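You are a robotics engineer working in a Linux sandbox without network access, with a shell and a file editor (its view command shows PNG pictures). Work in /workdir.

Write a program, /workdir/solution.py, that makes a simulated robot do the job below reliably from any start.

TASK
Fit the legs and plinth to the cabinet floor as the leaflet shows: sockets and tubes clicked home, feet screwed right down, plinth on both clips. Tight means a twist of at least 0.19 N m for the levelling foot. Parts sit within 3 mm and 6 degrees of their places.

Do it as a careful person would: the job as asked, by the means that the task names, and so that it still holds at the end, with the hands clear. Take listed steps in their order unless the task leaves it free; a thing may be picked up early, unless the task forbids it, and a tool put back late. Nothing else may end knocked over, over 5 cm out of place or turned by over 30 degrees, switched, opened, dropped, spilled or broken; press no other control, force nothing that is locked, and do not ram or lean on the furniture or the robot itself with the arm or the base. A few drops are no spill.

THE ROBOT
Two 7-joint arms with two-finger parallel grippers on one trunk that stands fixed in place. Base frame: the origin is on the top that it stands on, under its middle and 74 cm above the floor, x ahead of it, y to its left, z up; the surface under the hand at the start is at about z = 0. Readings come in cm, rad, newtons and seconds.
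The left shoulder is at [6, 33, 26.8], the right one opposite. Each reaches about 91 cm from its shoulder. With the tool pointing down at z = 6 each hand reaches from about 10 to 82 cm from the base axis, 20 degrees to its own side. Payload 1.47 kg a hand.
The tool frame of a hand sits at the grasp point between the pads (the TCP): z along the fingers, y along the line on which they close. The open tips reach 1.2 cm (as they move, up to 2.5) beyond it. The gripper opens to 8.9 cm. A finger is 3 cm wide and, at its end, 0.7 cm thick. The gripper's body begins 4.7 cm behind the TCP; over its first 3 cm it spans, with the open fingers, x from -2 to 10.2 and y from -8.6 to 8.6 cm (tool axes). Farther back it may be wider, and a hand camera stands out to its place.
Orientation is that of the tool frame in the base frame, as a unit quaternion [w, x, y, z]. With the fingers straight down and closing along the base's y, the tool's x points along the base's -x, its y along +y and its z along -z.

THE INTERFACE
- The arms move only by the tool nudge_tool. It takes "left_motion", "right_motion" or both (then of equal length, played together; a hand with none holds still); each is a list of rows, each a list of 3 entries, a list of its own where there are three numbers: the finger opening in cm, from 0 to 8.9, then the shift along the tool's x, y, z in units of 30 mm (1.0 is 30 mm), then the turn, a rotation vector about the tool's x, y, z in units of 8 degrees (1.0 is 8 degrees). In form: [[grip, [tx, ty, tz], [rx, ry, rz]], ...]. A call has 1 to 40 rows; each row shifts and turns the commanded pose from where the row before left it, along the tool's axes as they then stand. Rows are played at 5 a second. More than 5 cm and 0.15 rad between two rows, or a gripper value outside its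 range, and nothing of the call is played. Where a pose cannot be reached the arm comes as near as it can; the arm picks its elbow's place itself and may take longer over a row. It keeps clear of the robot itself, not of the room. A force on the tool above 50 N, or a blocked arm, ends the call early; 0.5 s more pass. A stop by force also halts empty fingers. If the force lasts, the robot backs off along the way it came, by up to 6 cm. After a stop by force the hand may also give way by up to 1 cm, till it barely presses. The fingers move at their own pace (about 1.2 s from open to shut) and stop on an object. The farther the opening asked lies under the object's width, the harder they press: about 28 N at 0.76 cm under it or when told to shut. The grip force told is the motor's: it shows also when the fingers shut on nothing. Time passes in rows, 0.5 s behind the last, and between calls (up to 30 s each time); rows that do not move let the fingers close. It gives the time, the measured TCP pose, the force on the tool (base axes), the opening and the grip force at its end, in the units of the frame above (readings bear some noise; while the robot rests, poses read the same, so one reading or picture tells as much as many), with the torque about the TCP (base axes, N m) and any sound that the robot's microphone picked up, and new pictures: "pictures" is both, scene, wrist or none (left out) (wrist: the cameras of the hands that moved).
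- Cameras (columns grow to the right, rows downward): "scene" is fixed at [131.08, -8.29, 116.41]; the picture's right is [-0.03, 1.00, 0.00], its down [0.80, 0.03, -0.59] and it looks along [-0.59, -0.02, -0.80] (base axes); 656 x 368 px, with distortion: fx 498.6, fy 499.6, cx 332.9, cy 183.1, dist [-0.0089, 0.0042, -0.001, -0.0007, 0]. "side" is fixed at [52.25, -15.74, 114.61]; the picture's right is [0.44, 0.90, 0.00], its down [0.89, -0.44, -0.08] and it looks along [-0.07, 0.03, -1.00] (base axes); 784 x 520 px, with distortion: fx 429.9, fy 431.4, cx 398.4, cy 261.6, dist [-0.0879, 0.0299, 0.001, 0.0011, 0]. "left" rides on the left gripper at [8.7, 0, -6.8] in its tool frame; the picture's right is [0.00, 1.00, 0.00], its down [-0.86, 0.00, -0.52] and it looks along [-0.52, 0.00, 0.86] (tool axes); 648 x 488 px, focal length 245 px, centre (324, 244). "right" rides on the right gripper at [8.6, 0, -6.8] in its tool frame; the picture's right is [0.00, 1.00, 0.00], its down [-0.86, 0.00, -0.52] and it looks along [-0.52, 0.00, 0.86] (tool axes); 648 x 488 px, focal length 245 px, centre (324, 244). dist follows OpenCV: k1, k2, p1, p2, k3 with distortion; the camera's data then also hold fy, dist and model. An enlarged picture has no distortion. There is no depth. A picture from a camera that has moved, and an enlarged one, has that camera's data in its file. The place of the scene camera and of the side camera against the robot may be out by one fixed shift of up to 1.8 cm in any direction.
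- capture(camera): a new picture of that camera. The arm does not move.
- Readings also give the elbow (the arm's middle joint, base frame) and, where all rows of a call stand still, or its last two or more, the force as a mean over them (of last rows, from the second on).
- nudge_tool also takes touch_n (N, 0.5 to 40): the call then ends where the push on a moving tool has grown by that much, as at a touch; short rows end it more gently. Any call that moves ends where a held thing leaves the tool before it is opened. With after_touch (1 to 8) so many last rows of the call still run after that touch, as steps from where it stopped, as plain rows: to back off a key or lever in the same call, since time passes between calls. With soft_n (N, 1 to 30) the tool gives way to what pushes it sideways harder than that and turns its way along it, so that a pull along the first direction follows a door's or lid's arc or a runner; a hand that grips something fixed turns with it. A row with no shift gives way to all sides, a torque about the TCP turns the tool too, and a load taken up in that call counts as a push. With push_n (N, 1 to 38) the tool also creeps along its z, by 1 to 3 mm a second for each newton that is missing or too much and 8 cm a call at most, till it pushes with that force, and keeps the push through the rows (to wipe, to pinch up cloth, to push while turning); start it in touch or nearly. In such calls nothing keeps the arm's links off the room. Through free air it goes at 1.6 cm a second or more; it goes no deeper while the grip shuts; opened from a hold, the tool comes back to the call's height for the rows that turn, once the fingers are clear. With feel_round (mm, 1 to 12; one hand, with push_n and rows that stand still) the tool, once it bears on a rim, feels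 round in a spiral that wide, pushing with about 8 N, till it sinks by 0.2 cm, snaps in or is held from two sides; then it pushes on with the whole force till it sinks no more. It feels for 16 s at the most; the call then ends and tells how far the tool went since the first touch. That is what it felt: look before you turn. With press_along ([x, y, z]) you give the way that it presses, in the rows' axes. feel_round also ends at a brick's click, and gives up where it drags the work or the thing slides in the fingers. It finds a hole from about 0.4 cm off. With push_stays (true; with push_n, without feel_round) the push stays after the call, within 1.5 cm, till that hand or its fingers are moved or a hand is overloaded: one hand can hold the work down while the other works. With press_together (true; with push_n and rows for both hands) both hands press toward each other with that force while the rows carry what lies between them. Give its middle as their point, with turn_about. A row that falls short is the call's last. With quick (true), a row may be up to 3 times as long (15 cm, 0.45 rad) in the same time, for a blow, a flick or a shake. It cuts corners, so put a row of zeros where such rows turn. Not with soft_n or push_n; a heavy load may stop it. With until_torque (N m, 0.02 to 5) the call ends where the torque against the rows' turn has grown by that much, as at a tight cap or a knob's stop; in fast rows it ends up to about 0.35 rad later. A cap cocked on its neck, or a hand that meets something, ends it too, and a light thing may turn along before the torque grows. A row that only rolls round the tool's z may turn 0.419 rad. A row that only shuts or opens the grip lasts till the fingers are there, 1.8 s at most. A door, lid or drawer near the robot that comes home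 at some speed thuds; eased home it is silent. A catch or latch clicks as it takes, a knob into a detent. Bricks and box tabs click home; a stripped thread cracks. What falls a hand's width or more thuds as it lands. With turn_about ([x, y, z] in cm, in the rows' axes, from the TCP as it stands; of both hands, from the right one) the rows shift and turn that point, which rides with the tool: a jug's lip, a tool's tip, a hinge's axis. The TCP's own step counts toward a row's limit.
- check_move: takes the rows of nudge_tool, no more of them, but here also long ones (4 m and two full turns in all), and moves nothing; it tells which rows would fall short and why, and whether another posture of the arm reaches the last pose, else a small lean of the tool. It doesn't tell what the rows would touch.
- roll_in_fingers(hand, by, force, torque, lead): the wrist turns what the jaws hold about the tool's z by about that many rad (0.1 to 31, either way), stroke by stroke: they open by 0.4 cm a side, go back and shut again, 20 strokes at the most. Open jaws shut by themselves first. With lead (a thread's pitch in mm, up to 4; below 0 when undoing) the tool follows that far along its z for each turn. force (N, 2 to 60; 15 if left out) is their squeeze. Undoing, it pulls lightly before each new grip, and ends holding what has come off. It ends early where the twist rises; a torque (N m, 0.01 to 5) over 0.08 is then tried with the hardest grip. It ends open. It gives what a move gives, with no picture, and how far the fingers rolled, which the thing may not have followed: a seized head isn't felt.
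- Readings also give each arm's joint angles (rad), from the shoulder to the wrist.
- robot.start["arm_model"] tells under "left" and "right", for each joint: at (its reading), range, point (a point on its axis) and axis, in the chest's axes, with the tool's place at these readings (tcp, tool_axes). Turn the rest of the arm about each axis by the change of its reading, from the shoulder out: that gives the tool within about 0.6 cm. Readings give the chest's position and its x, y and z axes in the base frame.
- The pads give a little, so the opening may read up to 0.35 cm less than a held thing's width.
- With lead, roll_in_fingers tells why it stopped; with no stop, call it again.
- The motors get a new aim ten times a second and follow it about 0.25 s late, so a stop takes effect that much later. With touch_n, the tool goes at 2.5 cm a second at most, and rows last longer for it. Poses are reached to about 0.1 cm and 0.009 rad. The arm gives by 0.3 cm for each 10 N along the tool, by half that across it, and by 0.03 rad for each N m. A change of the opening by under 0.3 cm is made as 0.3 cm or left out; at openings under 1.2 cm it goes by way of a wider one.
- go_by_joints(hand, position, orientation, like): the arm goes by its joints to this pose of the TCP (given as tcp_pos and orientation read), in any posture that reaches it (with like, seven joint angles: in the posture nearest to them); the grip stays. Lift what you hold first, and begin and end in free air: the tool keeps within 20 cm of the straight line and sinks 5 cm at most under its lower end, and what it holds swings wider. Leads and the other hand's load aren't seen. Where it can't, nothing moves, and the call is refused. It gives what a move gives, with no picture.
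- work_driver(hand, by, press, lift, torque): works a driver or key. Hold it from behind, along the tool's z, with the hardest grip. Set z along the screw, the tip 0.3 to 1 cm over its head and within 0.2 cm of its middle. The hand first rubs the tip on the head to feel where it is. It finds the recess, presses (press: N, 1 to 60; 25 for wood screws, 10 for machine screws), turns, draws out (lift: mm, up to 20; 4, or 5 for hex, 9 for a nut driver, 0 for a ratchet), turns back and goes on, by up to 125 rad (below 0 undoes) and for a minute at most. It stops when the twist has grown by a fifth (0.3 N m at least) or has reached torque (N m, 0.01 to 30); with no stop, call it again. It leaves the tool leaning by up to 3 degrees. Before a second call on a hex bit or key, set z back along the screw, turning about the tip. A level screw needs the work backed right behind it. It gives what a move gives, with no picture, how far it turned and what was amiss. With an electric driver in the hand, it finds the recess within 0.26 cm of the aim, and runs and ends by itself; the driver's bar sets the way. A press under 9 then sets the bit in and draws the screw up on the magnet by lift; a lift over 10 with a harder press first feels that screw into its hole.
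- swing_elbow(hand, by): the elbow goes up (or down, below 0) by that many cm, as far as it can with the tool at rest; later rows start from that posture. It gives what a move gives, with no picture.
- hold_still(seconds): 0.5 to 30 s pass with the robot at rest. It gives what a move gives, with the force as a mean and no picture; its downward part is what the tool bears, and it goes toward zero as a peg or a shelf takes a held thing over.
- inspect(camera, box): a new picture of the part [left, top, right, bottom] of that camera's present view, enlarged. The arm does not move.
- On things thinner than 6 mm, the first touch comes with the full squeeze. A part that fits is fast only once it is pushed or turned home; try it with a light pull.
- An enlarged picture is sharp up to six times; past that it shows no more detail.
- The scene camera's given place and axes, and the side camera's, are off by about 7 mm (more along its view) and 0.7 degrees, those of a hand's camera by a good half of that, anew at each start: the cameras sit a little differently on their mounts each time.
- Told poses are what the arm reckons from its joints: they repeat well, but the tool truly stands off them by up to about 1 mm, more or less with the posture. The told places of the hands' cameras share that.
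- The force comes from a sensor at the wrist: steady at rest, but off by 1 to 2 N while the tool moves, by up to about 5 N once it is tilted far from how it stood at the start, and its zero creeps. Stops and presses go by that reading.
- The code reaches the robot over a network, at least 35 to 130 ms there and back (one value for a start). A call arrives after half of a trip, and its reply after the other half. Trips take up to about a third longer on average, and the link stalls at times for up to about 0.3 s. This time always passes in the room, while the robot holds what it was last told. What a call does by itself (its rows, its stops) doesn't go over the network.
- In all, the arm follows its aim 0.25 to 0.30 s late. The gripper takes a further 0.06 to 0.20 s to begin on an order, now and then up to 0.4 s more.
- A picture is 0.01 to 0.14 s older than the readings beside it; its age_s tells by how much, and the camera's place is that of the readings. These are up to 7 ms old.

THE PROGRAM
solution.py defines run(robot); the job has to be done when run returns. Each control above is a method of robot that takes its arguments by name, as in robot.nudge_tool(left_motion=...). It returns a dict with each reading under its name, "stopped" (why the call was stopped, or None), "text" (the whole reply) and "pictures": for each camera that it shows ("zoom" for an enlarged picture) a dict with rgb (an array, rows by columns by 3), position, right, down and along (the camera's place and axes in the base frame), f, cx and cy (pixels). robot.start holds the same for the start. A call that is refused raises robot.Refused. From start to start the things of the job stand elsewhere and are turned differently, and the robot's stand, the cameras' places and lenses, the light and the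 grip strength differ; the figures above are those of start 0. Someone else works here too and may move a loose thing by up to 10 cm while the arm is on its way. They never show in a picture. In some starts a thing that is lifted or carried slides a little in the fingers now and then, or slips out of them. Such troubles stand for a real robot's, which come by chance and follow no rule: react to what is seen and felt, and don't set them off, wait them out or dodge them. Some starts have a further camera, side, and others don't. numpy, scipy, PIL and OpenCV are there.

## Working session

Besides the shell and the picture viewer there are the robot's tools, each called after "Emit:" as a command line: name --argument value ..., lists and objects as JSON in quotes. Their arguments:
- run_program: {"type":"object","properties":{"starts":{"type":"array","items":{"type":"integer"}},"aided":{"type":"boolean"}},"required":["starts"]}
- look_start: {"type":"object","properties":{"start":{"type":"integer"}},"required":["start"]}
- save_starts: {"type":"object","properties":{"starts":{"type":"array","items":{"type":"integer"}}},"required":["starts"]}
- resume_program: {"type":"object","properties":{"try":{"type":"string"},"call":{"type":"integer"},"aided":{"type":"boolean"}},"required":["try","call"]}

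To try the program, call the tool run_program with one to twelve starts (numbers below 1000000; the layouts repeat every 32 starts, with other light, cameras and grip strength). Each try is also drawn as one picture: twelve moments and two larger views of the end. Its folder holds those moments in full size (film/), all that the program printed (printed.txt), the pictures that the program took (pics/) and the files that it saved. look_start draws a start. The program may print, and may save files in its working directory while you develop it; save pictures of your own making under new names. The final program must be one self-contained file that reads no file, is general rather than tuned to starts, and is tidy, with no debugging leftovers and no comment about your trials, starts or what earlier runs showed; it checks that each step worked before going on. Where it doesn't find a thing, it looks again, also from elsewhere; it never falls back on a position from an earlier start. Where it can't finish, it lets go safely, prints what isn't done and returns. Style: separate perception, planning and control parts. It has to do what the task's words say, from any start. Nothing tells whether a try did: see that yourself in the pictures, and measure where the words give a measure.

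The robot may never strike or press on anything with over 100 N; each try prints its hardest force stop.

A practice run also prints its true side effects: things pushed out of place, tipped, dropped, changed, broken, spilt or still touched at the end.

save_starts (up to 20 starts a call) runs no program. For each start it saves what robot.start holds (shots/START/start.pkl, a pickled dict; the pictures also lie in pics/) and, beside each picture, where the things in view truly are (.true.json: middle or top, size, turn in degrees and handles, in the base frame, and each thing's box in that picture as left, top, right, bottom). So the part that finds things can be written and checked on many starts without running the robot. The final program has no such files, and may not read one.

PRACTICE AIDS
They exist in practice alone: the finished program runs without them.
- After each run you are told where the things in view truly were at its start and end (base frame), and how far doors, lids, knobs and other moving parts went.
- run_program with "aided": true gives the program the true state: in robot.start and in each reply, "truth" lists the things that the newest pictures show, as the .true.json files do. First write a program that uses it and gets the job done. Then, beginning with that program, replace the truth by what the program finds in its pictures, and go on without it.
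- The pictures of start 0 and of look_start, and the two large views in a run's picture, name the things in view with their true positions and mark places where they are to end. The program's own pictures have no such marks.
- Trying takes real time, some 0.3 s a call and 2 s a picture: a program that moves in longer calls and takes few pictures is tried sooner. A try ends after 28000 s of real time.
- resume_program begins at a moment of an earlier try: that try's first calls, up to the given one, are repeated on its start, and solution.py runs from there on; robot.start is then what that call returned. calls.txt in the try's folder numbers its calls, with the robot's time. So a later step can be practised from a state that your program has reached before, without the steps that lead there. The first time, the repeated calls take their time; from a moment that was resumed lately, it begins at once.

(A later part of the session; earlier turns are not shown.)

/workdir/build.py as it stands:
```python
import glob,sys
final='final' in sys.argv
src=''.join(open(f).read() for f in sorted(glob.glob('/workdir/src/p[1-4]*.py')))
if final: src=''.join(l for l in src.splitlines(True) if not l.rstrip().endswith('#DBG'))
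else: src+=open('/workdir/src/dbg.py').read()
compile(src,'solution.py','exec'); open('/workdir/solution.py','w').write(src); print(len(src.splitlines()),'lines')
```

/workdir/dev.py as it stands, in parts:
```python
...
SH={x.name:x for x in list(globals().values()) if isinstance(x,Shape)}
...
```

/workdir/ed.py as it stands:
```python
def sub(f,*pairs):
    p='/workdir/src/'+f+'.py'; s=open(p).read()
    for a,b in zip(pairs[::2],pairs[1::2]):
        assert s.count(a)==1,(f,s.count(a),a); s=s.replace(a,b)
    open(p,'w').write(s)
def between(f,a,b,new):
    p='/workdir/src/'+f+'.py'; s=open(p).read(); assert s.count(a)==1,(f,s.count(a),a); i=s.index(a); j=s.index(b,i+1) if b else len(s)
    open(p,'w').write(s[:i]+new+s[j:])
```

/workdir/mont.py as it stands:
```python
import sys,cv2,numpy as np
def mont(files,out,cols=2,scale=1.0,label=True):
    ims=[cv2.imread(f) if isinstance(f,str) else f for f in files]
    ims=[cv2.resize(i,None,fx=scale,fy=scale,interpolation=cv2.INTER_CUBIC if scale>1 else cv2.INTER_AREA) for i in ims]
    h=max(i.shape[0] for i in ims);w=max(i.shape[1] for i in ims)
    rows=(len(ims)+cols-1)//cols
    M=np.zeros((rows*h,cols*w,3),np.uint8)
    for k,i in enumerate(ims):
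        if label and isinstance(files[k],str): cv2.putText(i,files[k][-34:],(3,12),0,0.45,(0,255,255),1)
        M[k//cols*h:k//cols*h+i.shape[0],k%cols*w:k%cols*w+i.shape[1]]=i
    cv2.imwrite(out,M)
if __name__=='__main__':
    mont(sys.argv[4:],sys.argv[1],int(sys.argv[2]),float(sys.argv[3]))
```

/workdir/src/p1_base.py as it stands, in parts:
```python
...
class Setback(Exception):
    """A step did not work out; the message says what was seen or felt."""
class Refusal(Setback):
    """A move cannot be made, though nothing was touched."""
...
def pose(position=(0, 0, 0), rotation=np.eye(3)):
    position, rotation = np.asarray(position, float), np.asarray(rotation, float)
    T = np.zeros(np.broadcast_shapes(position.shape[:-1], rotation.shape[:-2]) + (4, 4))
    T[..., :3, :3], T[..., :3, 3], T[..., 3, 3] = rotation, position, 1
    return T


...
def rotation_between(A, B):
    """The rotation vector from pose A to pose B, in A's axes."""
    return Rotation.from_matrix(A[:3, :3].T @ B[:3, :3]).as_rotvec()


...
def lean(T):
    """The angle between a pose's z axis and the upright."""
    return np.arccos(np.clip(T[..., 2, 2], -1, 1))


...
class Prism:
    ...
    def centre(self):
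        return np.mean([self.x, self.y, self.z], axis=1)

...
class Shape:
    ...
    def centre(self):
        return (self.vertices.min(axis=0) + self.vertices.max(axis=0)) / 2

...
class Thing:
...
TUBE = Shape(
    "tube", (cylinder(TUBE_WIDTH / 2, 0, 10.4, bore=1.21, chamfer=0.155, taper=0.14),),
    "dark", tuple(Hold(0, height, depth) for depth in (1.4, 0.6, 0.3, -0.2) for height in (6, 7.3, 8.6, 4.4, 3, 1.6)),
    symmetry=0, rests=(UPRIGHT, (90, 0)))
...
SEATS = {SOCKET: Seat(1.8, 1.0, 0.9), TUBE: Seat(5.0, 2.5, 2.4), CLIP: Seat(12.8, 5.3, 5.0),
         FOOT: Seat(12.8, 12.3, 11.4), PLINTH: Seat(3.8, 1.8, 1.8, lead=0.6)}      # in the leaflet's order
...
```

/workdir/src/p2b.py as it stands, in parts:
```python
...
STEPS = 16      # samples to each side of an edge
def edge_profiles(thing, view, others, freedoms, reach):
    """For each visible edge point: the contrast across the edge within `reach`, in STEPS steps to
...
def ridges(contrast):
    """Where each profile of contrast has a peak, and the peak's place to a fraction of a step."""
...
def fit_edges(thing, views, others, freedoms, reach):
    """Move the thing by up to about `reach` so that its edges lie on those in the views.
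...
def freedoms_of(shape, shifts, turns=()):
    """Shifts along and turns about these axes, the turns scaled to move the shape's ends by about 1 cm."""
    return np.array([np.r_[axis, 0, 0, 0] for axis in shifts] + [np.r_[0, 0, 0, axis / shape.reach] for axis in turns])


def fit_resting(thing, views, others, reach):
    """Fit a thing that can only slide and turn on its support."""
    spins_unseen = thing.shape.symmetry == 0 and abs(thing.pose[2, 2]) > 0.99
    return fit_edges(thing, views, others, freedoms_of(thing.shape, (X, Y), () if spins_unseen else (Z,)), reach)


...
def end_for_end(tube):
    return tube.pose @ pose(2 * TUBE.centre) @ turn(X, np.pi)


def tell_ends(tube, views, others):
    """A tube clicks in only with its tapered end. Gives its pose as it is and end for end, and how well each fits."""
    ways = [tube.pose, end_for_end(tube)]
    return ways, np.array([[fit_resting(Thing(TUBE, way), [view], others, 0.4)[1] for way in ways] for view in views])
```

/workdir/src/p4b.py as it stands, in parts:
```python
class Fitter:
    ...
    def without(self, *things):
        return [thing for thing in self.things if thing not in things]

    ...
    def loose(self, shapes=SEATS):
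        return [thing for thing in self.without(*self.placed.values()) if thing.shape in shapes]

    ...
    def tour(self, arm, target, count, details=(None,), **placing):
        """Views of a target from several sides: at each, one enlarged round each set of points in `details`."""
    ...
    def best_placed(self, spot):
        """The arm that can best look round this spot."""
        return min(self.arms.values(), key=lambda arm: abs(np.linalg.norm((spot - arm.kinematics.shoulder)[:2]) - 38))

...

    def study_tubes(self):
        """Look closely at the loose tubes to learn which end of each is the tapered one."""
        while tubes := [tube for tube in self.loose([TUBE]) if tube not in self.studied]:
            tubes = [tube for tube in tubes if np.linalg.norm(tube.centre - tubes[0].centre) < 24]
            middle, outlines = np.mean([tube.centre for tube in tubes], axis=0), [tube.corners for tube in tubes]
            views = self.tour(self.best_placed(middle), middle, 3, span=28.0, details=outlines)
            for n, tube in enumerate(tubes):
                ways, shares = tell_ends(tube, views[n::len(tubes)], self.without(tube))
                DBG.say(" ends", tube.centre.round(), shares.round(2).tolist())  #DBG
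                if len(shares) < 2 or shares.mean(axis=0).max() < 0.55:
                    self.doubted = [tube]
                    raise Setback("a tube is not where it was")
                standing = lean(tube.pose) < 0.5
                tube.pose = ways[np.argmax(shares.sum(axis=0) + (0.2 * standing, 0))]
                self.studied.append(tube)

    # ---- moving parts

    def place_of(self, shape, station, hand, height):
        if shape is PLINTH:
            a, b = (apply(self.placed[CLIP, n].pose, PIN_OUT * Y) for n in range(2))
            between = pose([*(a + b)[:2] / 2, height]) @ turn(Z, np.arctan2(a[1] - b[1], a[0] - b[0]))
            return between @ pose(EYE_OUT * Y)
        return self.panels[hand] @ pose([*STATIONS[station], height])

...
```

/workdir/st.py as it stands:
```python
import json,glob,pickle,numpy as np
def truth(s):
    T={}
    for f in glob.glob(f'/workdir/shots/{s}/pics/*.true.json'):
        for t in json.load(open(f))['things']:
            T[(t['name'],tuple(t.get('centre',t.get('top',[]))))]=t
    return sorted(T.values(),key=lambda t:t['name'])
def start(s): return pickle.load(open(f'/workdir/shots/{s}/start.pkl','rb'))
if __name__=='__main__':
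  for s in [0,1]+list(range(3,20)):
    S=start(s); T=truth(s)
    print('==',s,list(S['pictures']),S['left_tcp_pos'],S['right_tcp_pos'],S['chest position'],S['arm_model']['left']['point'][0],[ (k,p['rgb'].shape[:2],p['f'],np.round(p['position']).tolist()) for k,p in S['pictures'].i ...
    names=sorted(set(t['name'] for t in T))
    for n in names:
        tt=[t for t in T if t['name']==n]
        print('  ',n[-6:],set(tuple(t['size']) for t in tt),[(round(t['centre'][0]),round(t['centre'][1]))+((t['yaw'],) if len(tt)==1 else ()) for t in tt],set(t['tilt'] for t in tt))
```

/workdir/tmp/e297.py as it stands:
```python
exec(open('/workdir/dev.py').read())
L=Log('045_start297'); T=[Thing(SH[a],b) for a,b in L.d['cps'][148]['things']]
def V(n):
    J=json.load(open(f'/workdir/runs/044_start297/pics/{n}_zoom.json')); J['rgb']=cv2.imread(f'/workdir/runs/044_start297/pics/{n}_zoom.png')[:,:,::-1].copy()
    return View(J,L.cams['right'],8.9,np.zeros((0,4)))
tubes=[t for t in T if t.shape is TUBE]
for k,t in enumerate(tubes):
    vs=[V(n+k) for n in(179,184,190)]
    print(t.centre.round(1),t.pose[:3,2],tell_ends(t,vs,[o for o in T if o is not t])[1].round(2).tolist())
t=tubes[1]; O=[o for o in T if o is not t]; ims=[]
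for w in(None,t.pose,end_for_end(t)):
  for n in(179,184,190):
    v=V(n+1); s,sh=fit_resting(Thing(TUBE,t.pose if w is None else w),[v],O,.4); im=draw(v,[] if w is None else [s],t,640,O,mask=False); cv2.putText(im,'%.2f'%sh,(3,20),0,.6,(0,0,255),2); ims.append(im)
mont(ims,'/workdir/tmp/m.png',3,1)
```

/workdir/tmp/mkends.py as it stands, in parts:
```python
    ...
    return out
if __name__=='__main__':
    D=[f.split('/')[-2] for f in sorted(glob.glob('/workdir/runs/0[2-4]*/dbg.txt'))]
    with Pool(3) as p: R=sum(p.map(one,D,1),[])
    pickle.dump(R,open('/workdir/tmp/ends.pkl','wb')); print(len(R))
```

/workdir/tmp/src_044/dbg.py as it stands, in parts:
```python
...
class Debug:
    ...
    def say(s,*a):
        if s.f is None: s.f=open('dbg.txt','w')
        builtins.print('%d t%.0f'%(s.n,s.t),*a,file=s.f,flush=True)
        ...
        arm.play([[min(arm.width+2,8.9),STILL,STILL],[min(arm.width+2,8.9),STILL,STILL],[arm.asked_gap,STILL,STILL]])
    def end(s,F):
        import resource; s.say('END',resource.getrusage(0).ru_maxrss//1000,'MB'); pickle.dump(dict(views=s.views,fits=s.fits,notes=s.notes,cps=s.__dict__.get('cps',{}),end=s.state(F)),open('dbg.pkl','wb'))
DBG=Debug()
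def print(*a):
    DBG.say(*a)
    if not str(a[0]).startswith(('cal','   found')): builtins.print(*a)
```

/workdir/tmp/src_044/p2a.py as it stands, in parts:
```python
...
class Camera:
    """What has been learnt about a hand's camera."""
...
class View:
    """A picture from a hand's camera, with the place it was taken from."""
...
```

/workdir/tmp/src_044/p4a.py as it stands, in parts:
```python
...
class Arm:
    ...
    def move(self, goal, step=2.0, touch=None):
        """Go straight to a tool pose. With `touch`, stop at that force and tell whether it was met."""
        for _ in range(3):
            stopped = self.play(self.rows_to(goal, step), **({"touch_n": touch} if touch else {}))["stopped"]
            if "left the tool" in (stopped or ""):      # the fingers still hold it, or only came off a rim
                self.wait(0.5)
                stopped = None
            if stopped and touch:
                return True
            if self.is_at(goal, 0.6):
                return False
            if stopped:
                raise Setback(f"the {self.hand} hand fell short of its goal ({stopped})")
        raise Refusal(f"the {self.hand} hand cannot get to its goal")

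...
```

View /workdir/tmp/m.png

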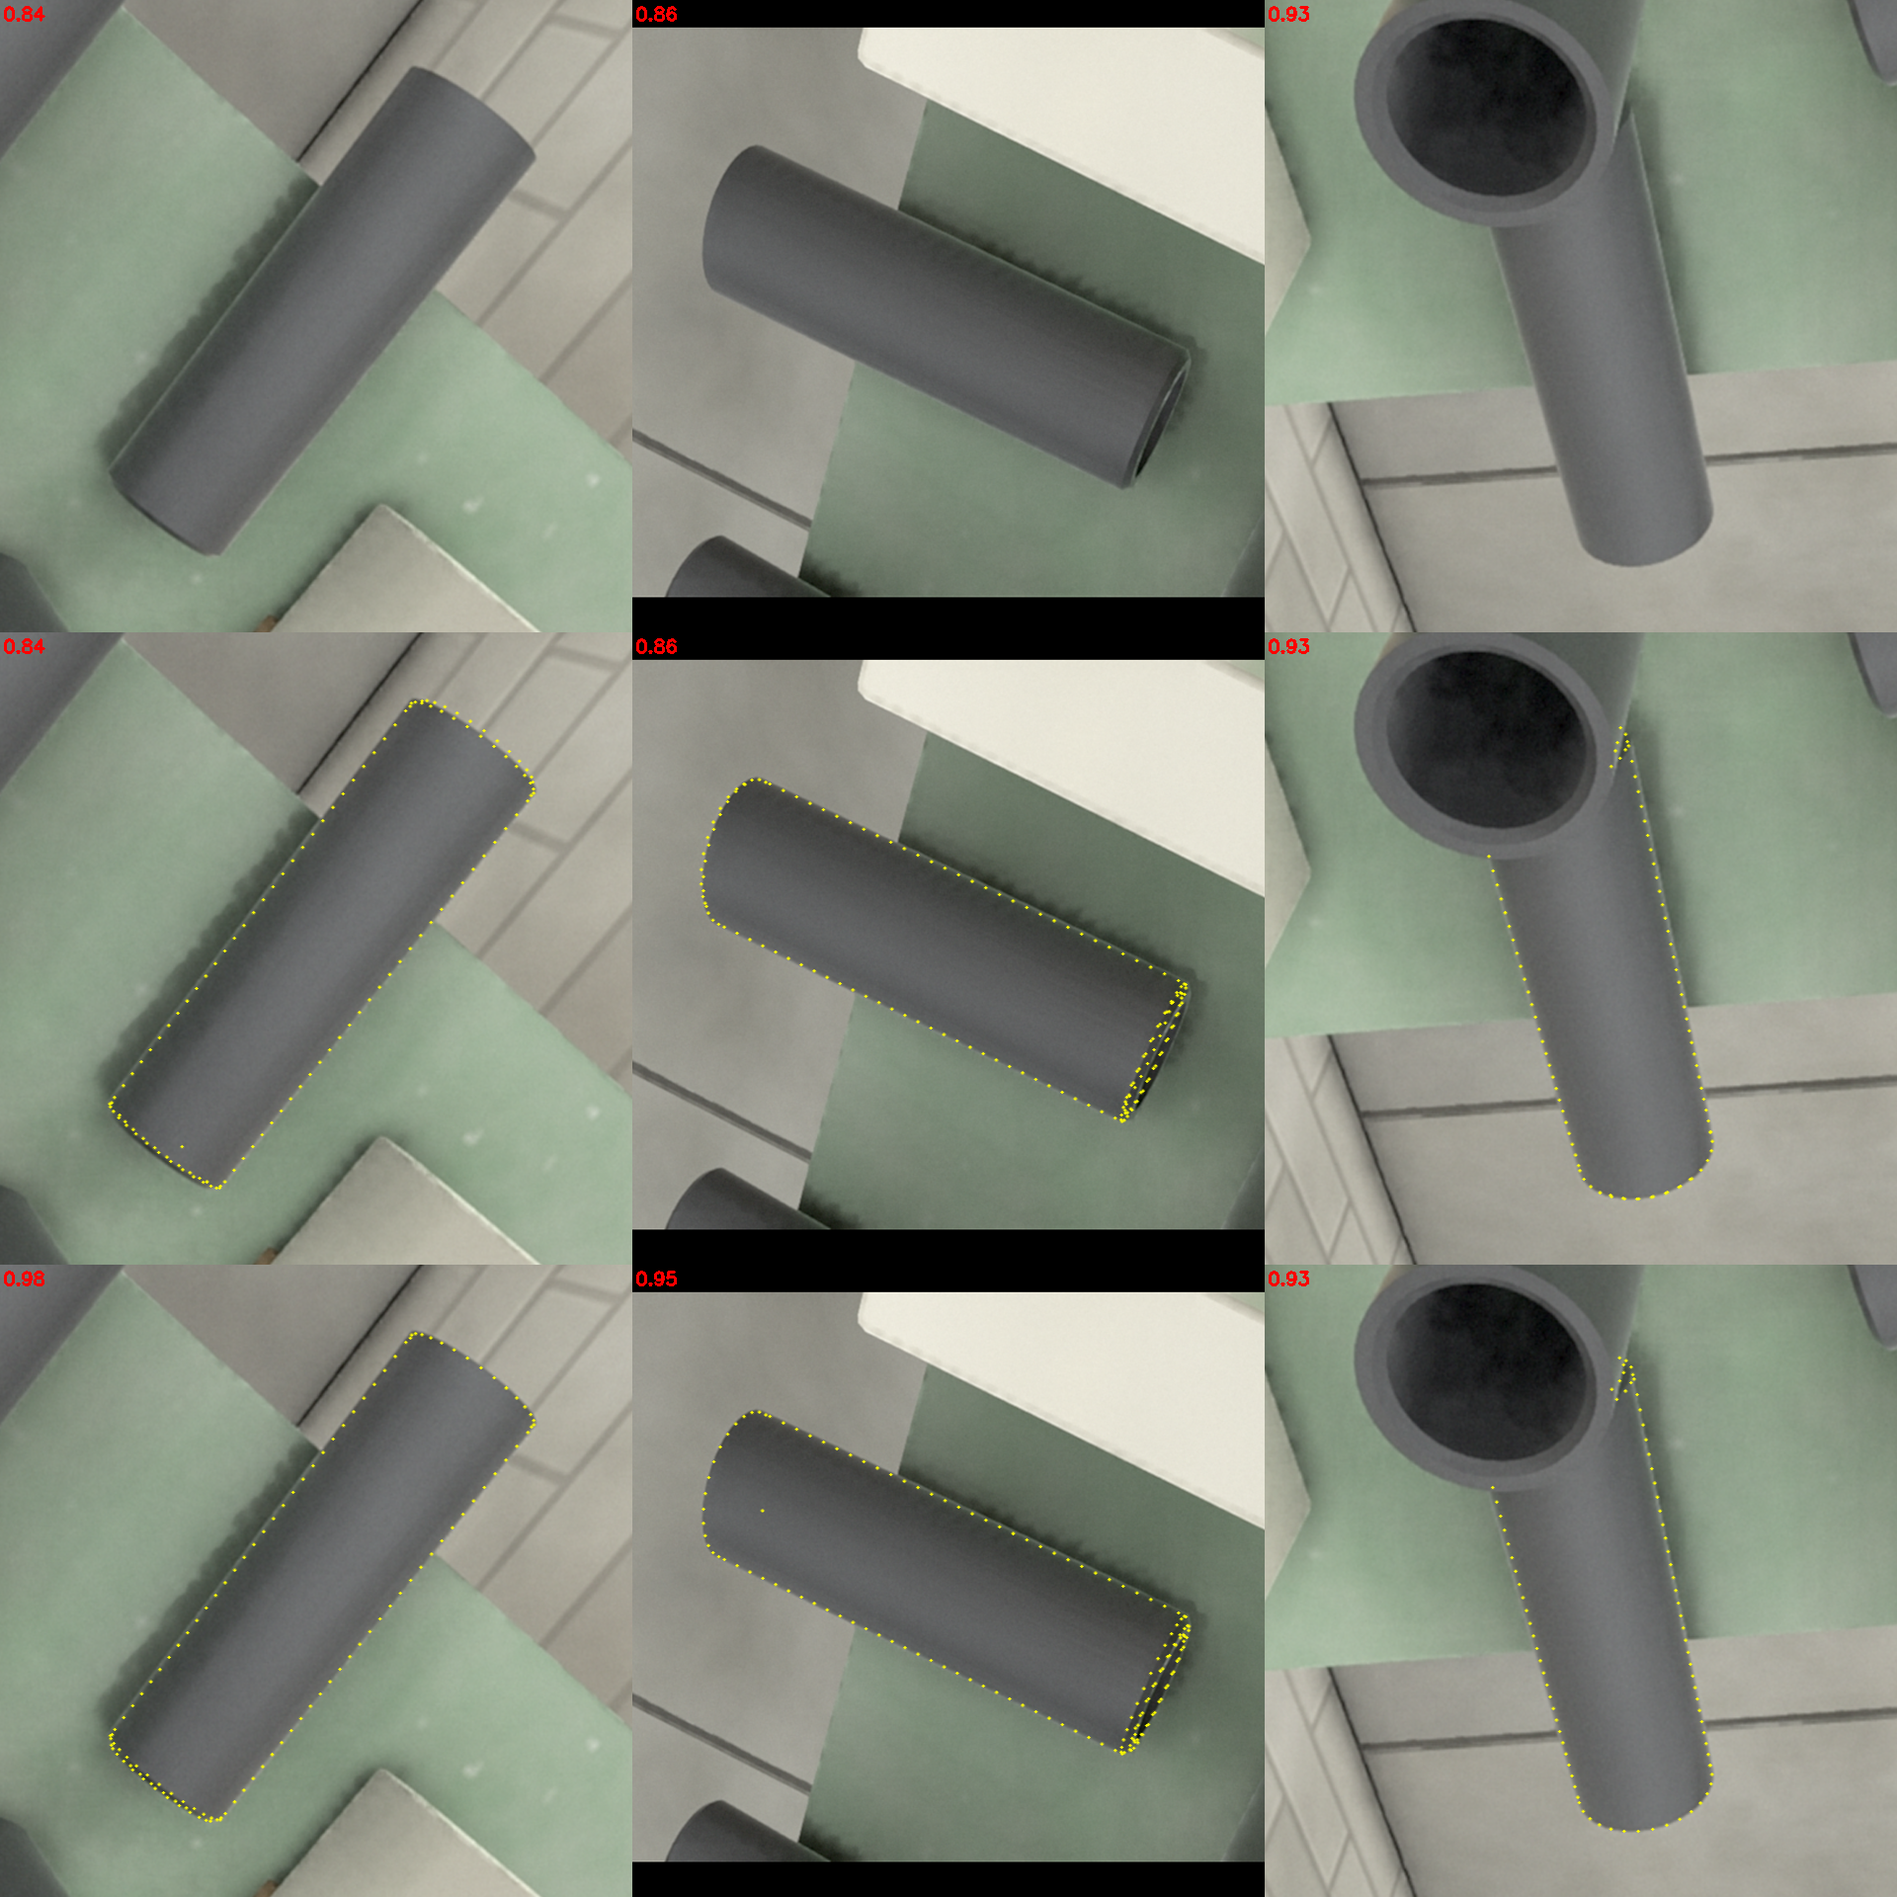

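```bash
cd /workdir && sed -i 's/t=tubes\[1\]/t=tubes[2]/; s/V(n+1)/V(n+2)/; s/t,640,O/t,560,O/' tmp/e297.py && python3 tmp/e297.py >/dev/null
```

```text
(no output)
```

View /workdir/tmp/m.png

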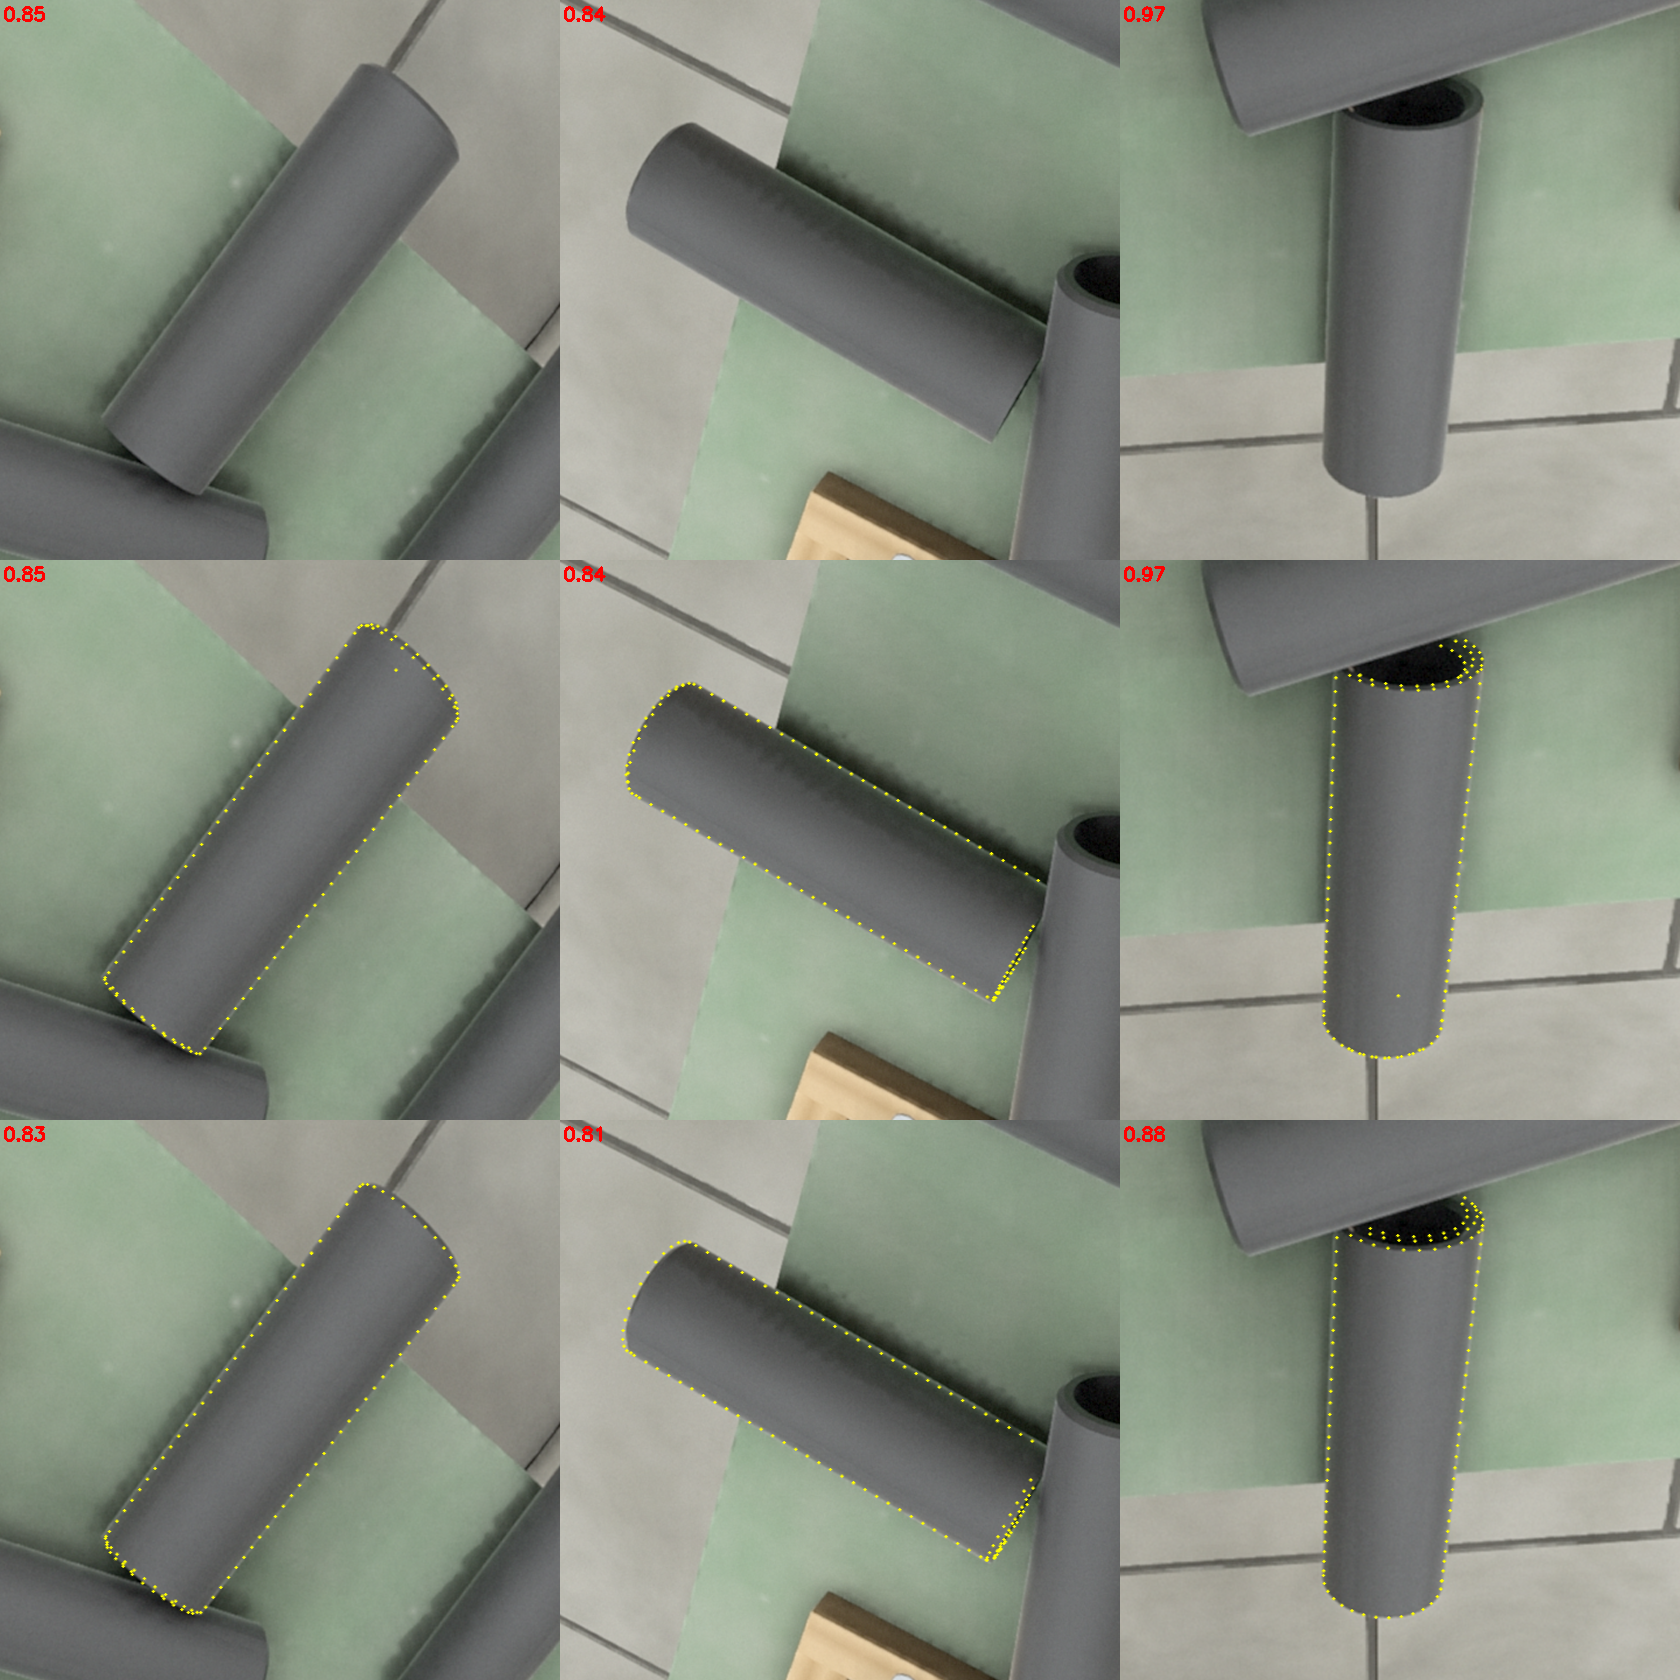

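```bash
cd /workdir && cat > tmp/ends2.py <<'E'
exec(open('/workdir/dev.py').read())
from multiprocessing import Pool
cv2.setNumThreads(1)
R=pickle.load(open('/workdir/tmp/ends.pkl','rb'))
def load(r):
    cams={h:Camera(**{k:c[k] for k in('told','error','white')}) for h,c in r['cams'].items()}
    return Thing(TUBE,r['pose']),[View(dict(e['P'],rgb=cv2.imdecode(e['jpg'],1)),cams[e['hand']],e['gap'],e['arms']) for e in r['views']],[Thing(SH[a],b) for a,b in r['others']]
def prof(t,v,O):
    c,_=edge_profiles(t,v,O,freedoms_of(TUBE,(X,)),.2)
    if not len(c): return np.zeros((0,2))
    p=ridges(c); return np.c_[np.abs(p).min(1),c[:,STEPS]]
def one(i):
    t,V,O=load(R[i]); O=[o for o in O if o.shape in SEATS and np.linalg.norm(o.centre-t.centre)<30]; out=[]
    for v in V:
        row=[]
        for w in(t.pose,end_for_end(t)):
            a,s=fit_resting(Thing(TUBE,w),[v],O,.4)
            b,s2=fit_edges(a,[v],O,freedoms_of(TUBE,(X,Y,Z),a.pose[:3,:2].T),.2)
            c,s3=fit_edges(a,[v],O,freedoms_of(TUBE,(X,Y,Z),(Z,)),.2)
            row.append([(s,prof(a,v,O)),(s2,prof(b,v,O)),(s3,prof(c,v,O))])
        out.append(row)
    return out
if __name__=='__main__':
    with Pool(2) as p: F=p.map(one,range(len(R)),8)
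    pickle.dump((F,[(r['run'],r['n'],r['label'],lean(r['pose'])<.5) for r in R]),open('/workdir/tmp/ends_f.pkl','wb'))
E
time OMP_NUM_THREADS=1 OPENBLAS_NUM_THREADS=1 python3 tmp/ends2.py
cat > tmp/ends3.py <<'E'
import pickle,numpy as np
F,M=pickle.load(open('/workdir/tmp/ends_f.pkl','rb'))
lab=np.array([m[2] for m in M]); st=np.array([m[3] for m in M])
def ev(name,k,f):
    d=np.array([sum((f(*v[0][k])-f(*v[1][k])) if len(v[0][k][1])>29 and len(v[1][k][1])>29 else 0 for v in x) for x in F])*(1-2*lab)
    o=''
    for g in(~st,st): x=d[g]; o+=' | m/sd %.2f low/med %s'%(x.mean()/x.std(),(np.sort(x)[:5]/np.median(x)).round(2))
    print('%-10s %d'%(name,k),o); return d
for k in range(3):
    ev('share',k,lambda s,p:s)
    for sg in(1.5,2,3,4): ev('gauss%.1f'%sg,k,lambda s,p:np.exp(-(p[:,0]/sg)**2).mean())
    ev('contr',k,lambda s,p:(p[:,1]/(p[:,1]+.2)).mean())
    for c in(.5,.7): ev('sumg2-%.1f'%c,k,lambda s,p:(np.exp(-(p[:,0]/2.5)**2)-c).sum())
E
python3 tmp/ends3.py
```

```text
share      0  | m/sd 1.37 low/med [-1.76 -1.61 -1.5  -1.46 -1.44] | m/sd 2.86 low/med [0.16 0.23 0.31 0.35 0.39]
gauss1.5   0  | m/sd 1.15 low/med [-1.99 -1.89 -1.87 -1.86 -1.79] | m/sd 0.04 low/med [23.39 19.9  19.23 18.87 18.54]
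gauss2.0   0  | m/sd 1.23 low/med [-1.88 -1.74 -1.74 -1.66 -1.6 ] | m/sd 0.58 low/med [-2.81 -2.28 -2.25 -2.04 -1.87]
gauss3.0   0  | m/sd 1.31 low/med [-1.9  -1.61 -1.56 -1.5  -1.45] | m/sd 1.90 low/med [0.01 0.17 0.2  0.21 0.23]
gauss4.0   0  | m/sd 1.34 low/med [-1.83 -1.55 -1.53 -1.5  -1.47] | m/sd 2.92 low/med [0.36 0.39 0.41 0.43 0.44]
contr      0  | m/sd 1.31 low/med [-1.91 -1.87 -1.83 -1.78 -1.76] | m/sd 4.06 low/med [0.36 0.48 0.56 0.58 0.6 ]
sumg2-0.5  0  | m/sd 1.30 low/med [-1.89 -1.69 -1.51 -1.44 -1.39] | m/sd 1.27 low/med [-0.52 -0.34 -0.31 -0.18 -0.17]
sumg2-0.7  0  | m/sd 1.29 low/med [-1.89 -1.7  -1.55 -1.44 -1.42] | m/sd 1.30 low/med [-0.49 -0.3  -0.27 -0.14 -0.13]
share      1  | m/sd 1.31 low/med [-1.65 -1.6  -1.4  -1.37 -1.36] | m/sd 4.71 low/med [0.24 0.46 0.52 0.63 0.65]
gauss1.5   1  | m/sd 0.93 low/med [-2.03 -2.01 -1.98 -1.98 -1.9 ] | m/sd 4.87 low/med [0.27 0.51 0.57 0.58 0.61]
gauss2.0   1  | m/sd 1.09 low/med [-1.8  -1.8  -1.78 -1.77 -1.74] | m/sd 5.20 low/med [0.3  0.53 0.67 0.67 0.68]
gauss3.0   1  | m/sd 1.27 low/med [-1.61 -1.59 -1.58 -1.57 -1.56] | m/sd 5.41 low/med [0.31 0.59 0.6  0.62 0.68]
gauss4.0   1  | m/sd 1.33 low/med [-1.58 -1.55 -1.53 -1.52 -1.5 ] | m/sd 5.39 low/med [0.32 0.52 0.61 0.63 0.68]
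contr      1  | m/sd 1.21 low/med [-1.95 -1.75 -1.75 -1.74 -1.7 ] | m/sd 5.95 low/med [0.23 0.65 0.66 0.73 0.73]
sumg2-0.5  1  | m/sd 1.24 low/med [-1.65 -1.63 -1.56 -1.41 -1.4 ] | m/sd 5.34 low/med [0.32 0.48 0.64 0.65 0.7 ]
sumg2-0.7  1  | m/sd 1.24 low/med [-1.65 -1.62 -1.56 -1.39 -1.37] | m/sd 5.36 low/med [0.31 0.49 0.64 0.65 0.7 ]
share      2  | m/sd 1.32 low/med [-1.81 -1.7  -1.67 -1.63 -1.57] | m/sd 4.53 low/med [0.34 0.51 0.53 0.54 0.61]
gauss1.5   2  | m/sd 0.69 low/med [-2.81 -2.8  -2.72 -2.67 -2.62] | m/sd 4.43 low/med [0.39 0.55 0.57 0.65 0.68]
gauss2.0   2  | m/sd 0.90 low/med [-2.37 -2.35 -2.33 -2.33 -2.29] | m/sd 5.32 low/med [0.63 0.66 0.68 0.68 0.69]
gauss3.0   2  | m/sd 1.13 low/med [-2.07 -2.06 -2.02 -2.   -1.99] | m/sd 5.90 low/med [0.59 0.67 0.69 0.7  0.71]
gauss4.0   2  | m/sd 1.22 low/med [-1.95 -1.94 -1.92 -1.92 -1.87] | m/sd 5.75 low/med [0.54 0.64 0.67 0.69 0.7 ]
contr      2  | m/sd 1.14 low/med [-2.31 -2.26 -2.26 -2.21 -2.19] | m/sd 6.36 low/med [0.65 0.69 0.72 0.74 0.75]
sumg2-0.5  2  | m/sd 1.08 low/med [-1.82 -1.8  -1.79 -1.79 -1.77] | m/sd 5.80 low/med [0.62 0.66 0.69 0.7  0.71]
sumg2-0.7  2  | m/sd 1.08 low/med [-1.77 -1.74 -1.73 -1.7  -1.69] | m/sd 5.84 low/med [0.63 0.66 0.7  0.7  0.71]
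real	1m8.985s
user	2m11.751s
sys	0m3.401s
```

```bash
cd /workdir && python3 - <<'E'
s=open('tmp/ends3.py').read()
s=s.replace("for k in range(3):","d=ev('x',0,lambda s,p:s); print(sorted({M[i][0] for i in np.flatnonzero(d<0)}), np.sort(d[d<0]).round(2)); lab[d<-.1]^=1\nfor k in range(3):")
open('tmp/ends3.py','w').write(s)
E
python3 tmp/ends3.py
```

```text
x          0  | m/sd 1.37 low/med [-1.76 -1.61 -1.5  -1.46 -1.44] | m/sd 2.86 low/med [0.16 0.23 0.31 0.35 0.39]
['024_start9', '027_start13', '027_start14', '027_start7', '029_start37', '029_start40', '038_start128', '039_start174', '039_start176', '042_start215', '042_start216', '042_start219'] [-0.7  -0.65 -0.6  -0.58 -0.57 -0.56 -0.56 -0.55 -0.54 -0.53 -0.52 -0.51
 -0.5  -0.49 -0.46 -0.46 -0.43 -0.39 -0.38 -0.36 -0.36 -0.35 -0.35 -0.33
 -0.3  -0.28 -0.27 -0.27]
share      0  | m/sd 3.77 low/med [0.17 0.31 0.33 0.38 0.4 ] | m/sd 2.86 low/med [0.16 0.23 0.31 0.35 0.39]
gauss1.5   0  | m/sd 2.09 low/med [-1.11 -1.09 -0.34 -0.14 -0.05] | m/sd 0.04 low/med [23.39 19.9  19.23 18.87 18.54]
gauss2.0   0  | m/sd 2.49 low/med [-0.84 -0.64 -0.12 -0.02  0.06] | m/sd 0.58 low/med [-2.81 -2.28 -2.25 -2.04 -1.87]
gauss3.0   0  | m/sd 3.15 low/med [-0.42 -0.15  0.09  0.13  0.28] | m/sd 1.90 low/med [0.01 0.17 0.2  0.21 0.23]
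gauss4.0   0  | m/sd 3.54 low/med [-0.15  0.11  0.2   0.25  0.34] | m/sd 2.92 low/med [0.36 0.39 0.41 0.43 0.44]
contr      0  | m/sd 3.32 low/med [0.21 0.31 0.34 0.36 0.37] | m/sd 4.06 low/med [0.36 0.48 0.56 0.58 0.6 ]
sumg2-0.5  0  | m/sd 2.74 low/med [-0.5  -0.3   0.04  0.1   0.14] | m/sd 1.27 low/med [-0.52 -0.34 -0.31 -0.18 -0.17]
sumg2-0.7  0  | m/sd 2.72 low/med [-0.54 -0.32 -0.01  0.08  0.1 ] | m/sd 1.30 low/med [-0.49 -0.3  -0.27 -0.14 -0.13]
share      1  | m/sd 2.96 low/med [-0.28  0.09  0.11  0.11  0.15] | m/sd 4.71 low/med [0.24 0.46 0.52 0.63 0.65]
gauss1.5   1  | m/sd 1.38 low/med [-1.66 -1.62 -1.19 -1.15 -1.09] | m/sd 4.87 low/med [0.27 0.51 0.57 0.58 0.61]
gauss2.0   1  | m/sd 1.85 low/med [-0.91 -0.85 -0.64 -0.5  -0.49] | m/sd 5.20 low/med [0.3  0.53 0.67 0.67 0.68]
gauss3.0   1  | m/sd 2.64 low/med [-0.21 -0.16 -0.12 -0.    0.05] | m/sd 5.41 low/med [0.31 0.59 0.6  0.62 0.68]
gauss4.0   1  | m/sd 3.07 low/med [-0.06  0.1   0.15  0.17  0.19] | m/sd 5.39 low/med [0.32 0.52 0.61 0.63 0.68]
contr      1  | m/sd 2.27 low/med [-0.34 -0.27 -0.13 -0.13 -0.09] | m/sd 5.95 low/med [0.23 0.65 0.66 0.73 0.73]
sumg2-0.5  1  | m/sd 2.27 low/med [-0.39 -0.34 -0.25 -0.19 -0.17] | m/sd 5.34 low/med [0.32 0.48 0.64 0.65 0.7 ]
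sumg2-0.7  1  | m/sd 2.29 low/med [-0.4  -0.36 -0.28 -0.2  -0.17] | m/sd 5.36 low/med [0.31 0.49 0.64 0.65 0.7 ]
share      2  | m/sd 3.41 low/med [0.23 0.29 0.31 0.31 0.32] | m/sd 4.53 low/med [0.34 0.51 0.53 0.54 0.61]
gauss1.5   2  | m/sd 0.97 low/med [-2.6  -2.01 -1.57 -1.47 -1.47] | m/sd 4.43 low/med [0.39 0.55 0.57 0.65 0.68]
gauss2.0   2  | m/sd 1.40 low/med [-1.28 -0.95 -0.79 -0.74 -0.64] | m/sd 5.32 low/med [0.63 0.66 0.68 0.68 0.69]
gauss3.0   2  | m/sd 2.21 low/med [-0.2  -0.16 -0.13 -0.06 -0.05] | m/sd 5.90 low/med [0.59 0.67 0.69 0.7  0.71]
gauss4.0   2  | m/sd 2.74 low/med [0.03 0.13 0.17 0.18 0.19] | m/sd 5.75 low/med [0.54 0.64 0.67 0.69 0.7 ]
contr      2  | m/sd 2.20 low/med [-0.12 -0.09 -0.07 -0.05 -0.03] | m/sd 6.36 low/med [0.65 0.69 0.72 0.74 0.75]
sumg2-0.5  2  | m/sd 1.85 low/med [-0.6  -0.36 -0.33 -0.33 -0.3 ] | m/sd 5.80 low/med [0.62 0.66 0.69 0.7  0.71]
sumg2-0.7  2  | m/sd 1.86 low/med [-0.59 -0.38 -0.33 -0.31 -0.3 ] | m/sd 5.84 low/med [0.63 0.66 0.7  0.7  0.71]
```

```bash
cd /workdir && python3 - <<'E'
from ed import *
between('p4b','    def study_tubes(self):','    # ---- moving parts','''    def study_tube(self, tube, views):
        """Learn which end of a tube is the tapered one, from further views if these leave it in doubt."""
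        ways, shares = tell_ends(tube, views, self.without(tube))
        DBG.say(" ends", tube.centre.round(), shares.round(2).tolist())  #DBG
        if len(shares) < 2 or shares.mean(axis=0).max() < 0.55:
            self.doubted = [tube]
            raise Setback("a tube is not where it was")
        favour = (0.2 if lean(tube.pose) < 0.5 else 0, 0)       # a tube that stands is most often the right way up
        if np.ptp(shares.sum(axis=0) + favour) < 0.2:
            views += self.tour(self.best_placed(tube.centre), tube.centre, 4, span=24.0, details=[tube.corners])
            ways, shares = tell_ends(tube, views, self.without(tube))
            DBG.say(" MORE", shares.round(2).tolist())  #DBG
        tube.pose = ways[np.argmax(shares.sum(axis=0) + favour)]
        DBG.maybe_flip(tube)  #DBG
        self.studied.append(tube)

    def study_tubes(self):
        """Look closely at the loose tubes, at those that lie near each other in one tour."""
        while tubes := [tube for tube in self.loose([TUBE]) if tube not in self.studied]:
            tubes = [tube for tube in tubes if np.linalg.norm(tube.centre - tubes[0].centre) < 24]
            middle, outlines = np.mean([tube.centre for tube in tubes], axis=0), [tube.corners for tube in tubes]
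            views = self.tour(self.best_placed(middle), middle, 3, span=28.0, details=outlines)
            for n, tube in enumerate(tubes):
                self.study_tube(tube, views[n::len(tubes)])

''')
sub('dbg','''    def end(s,F):''','''    def maybe_flip(s,t):
        if float(open('/workdir/tmp/flip.txt').read()) and lean(t.pose)>.5: t.pose=end_for_end(t); s.say('SABOTAGE flip',t.centre.round(1))
    def end(s,F):''')
sub('p4a','''        raise Refusal(f"the {self.hand} hand cannot get to its goal")''','''        DBG.say(" short", (goal - self.tool)[:3, 3].round(2), rotation_between(self.tool, goal).round(2), self.joints, [f.name for f in __import__("traceback").extract_stack()[-4:]])  #DBG
        raise Refusal(f"the {self.hand} hand cannot get to its goal")''')
E
echo 1 > tmp/flip.txt; python3 build.py; cat runs/044_start295/printed.txt runs/044_start300/printed.txt
```

```text
2306 lines
Trying again: a clip is not where it was.
Trying again: the left hand cannot get to its goal.
Trying again: the left hand cannot get to its goal.
Trying again: the right hand cannot get to its goal.
Trying again: the clip has left the fingers.
```

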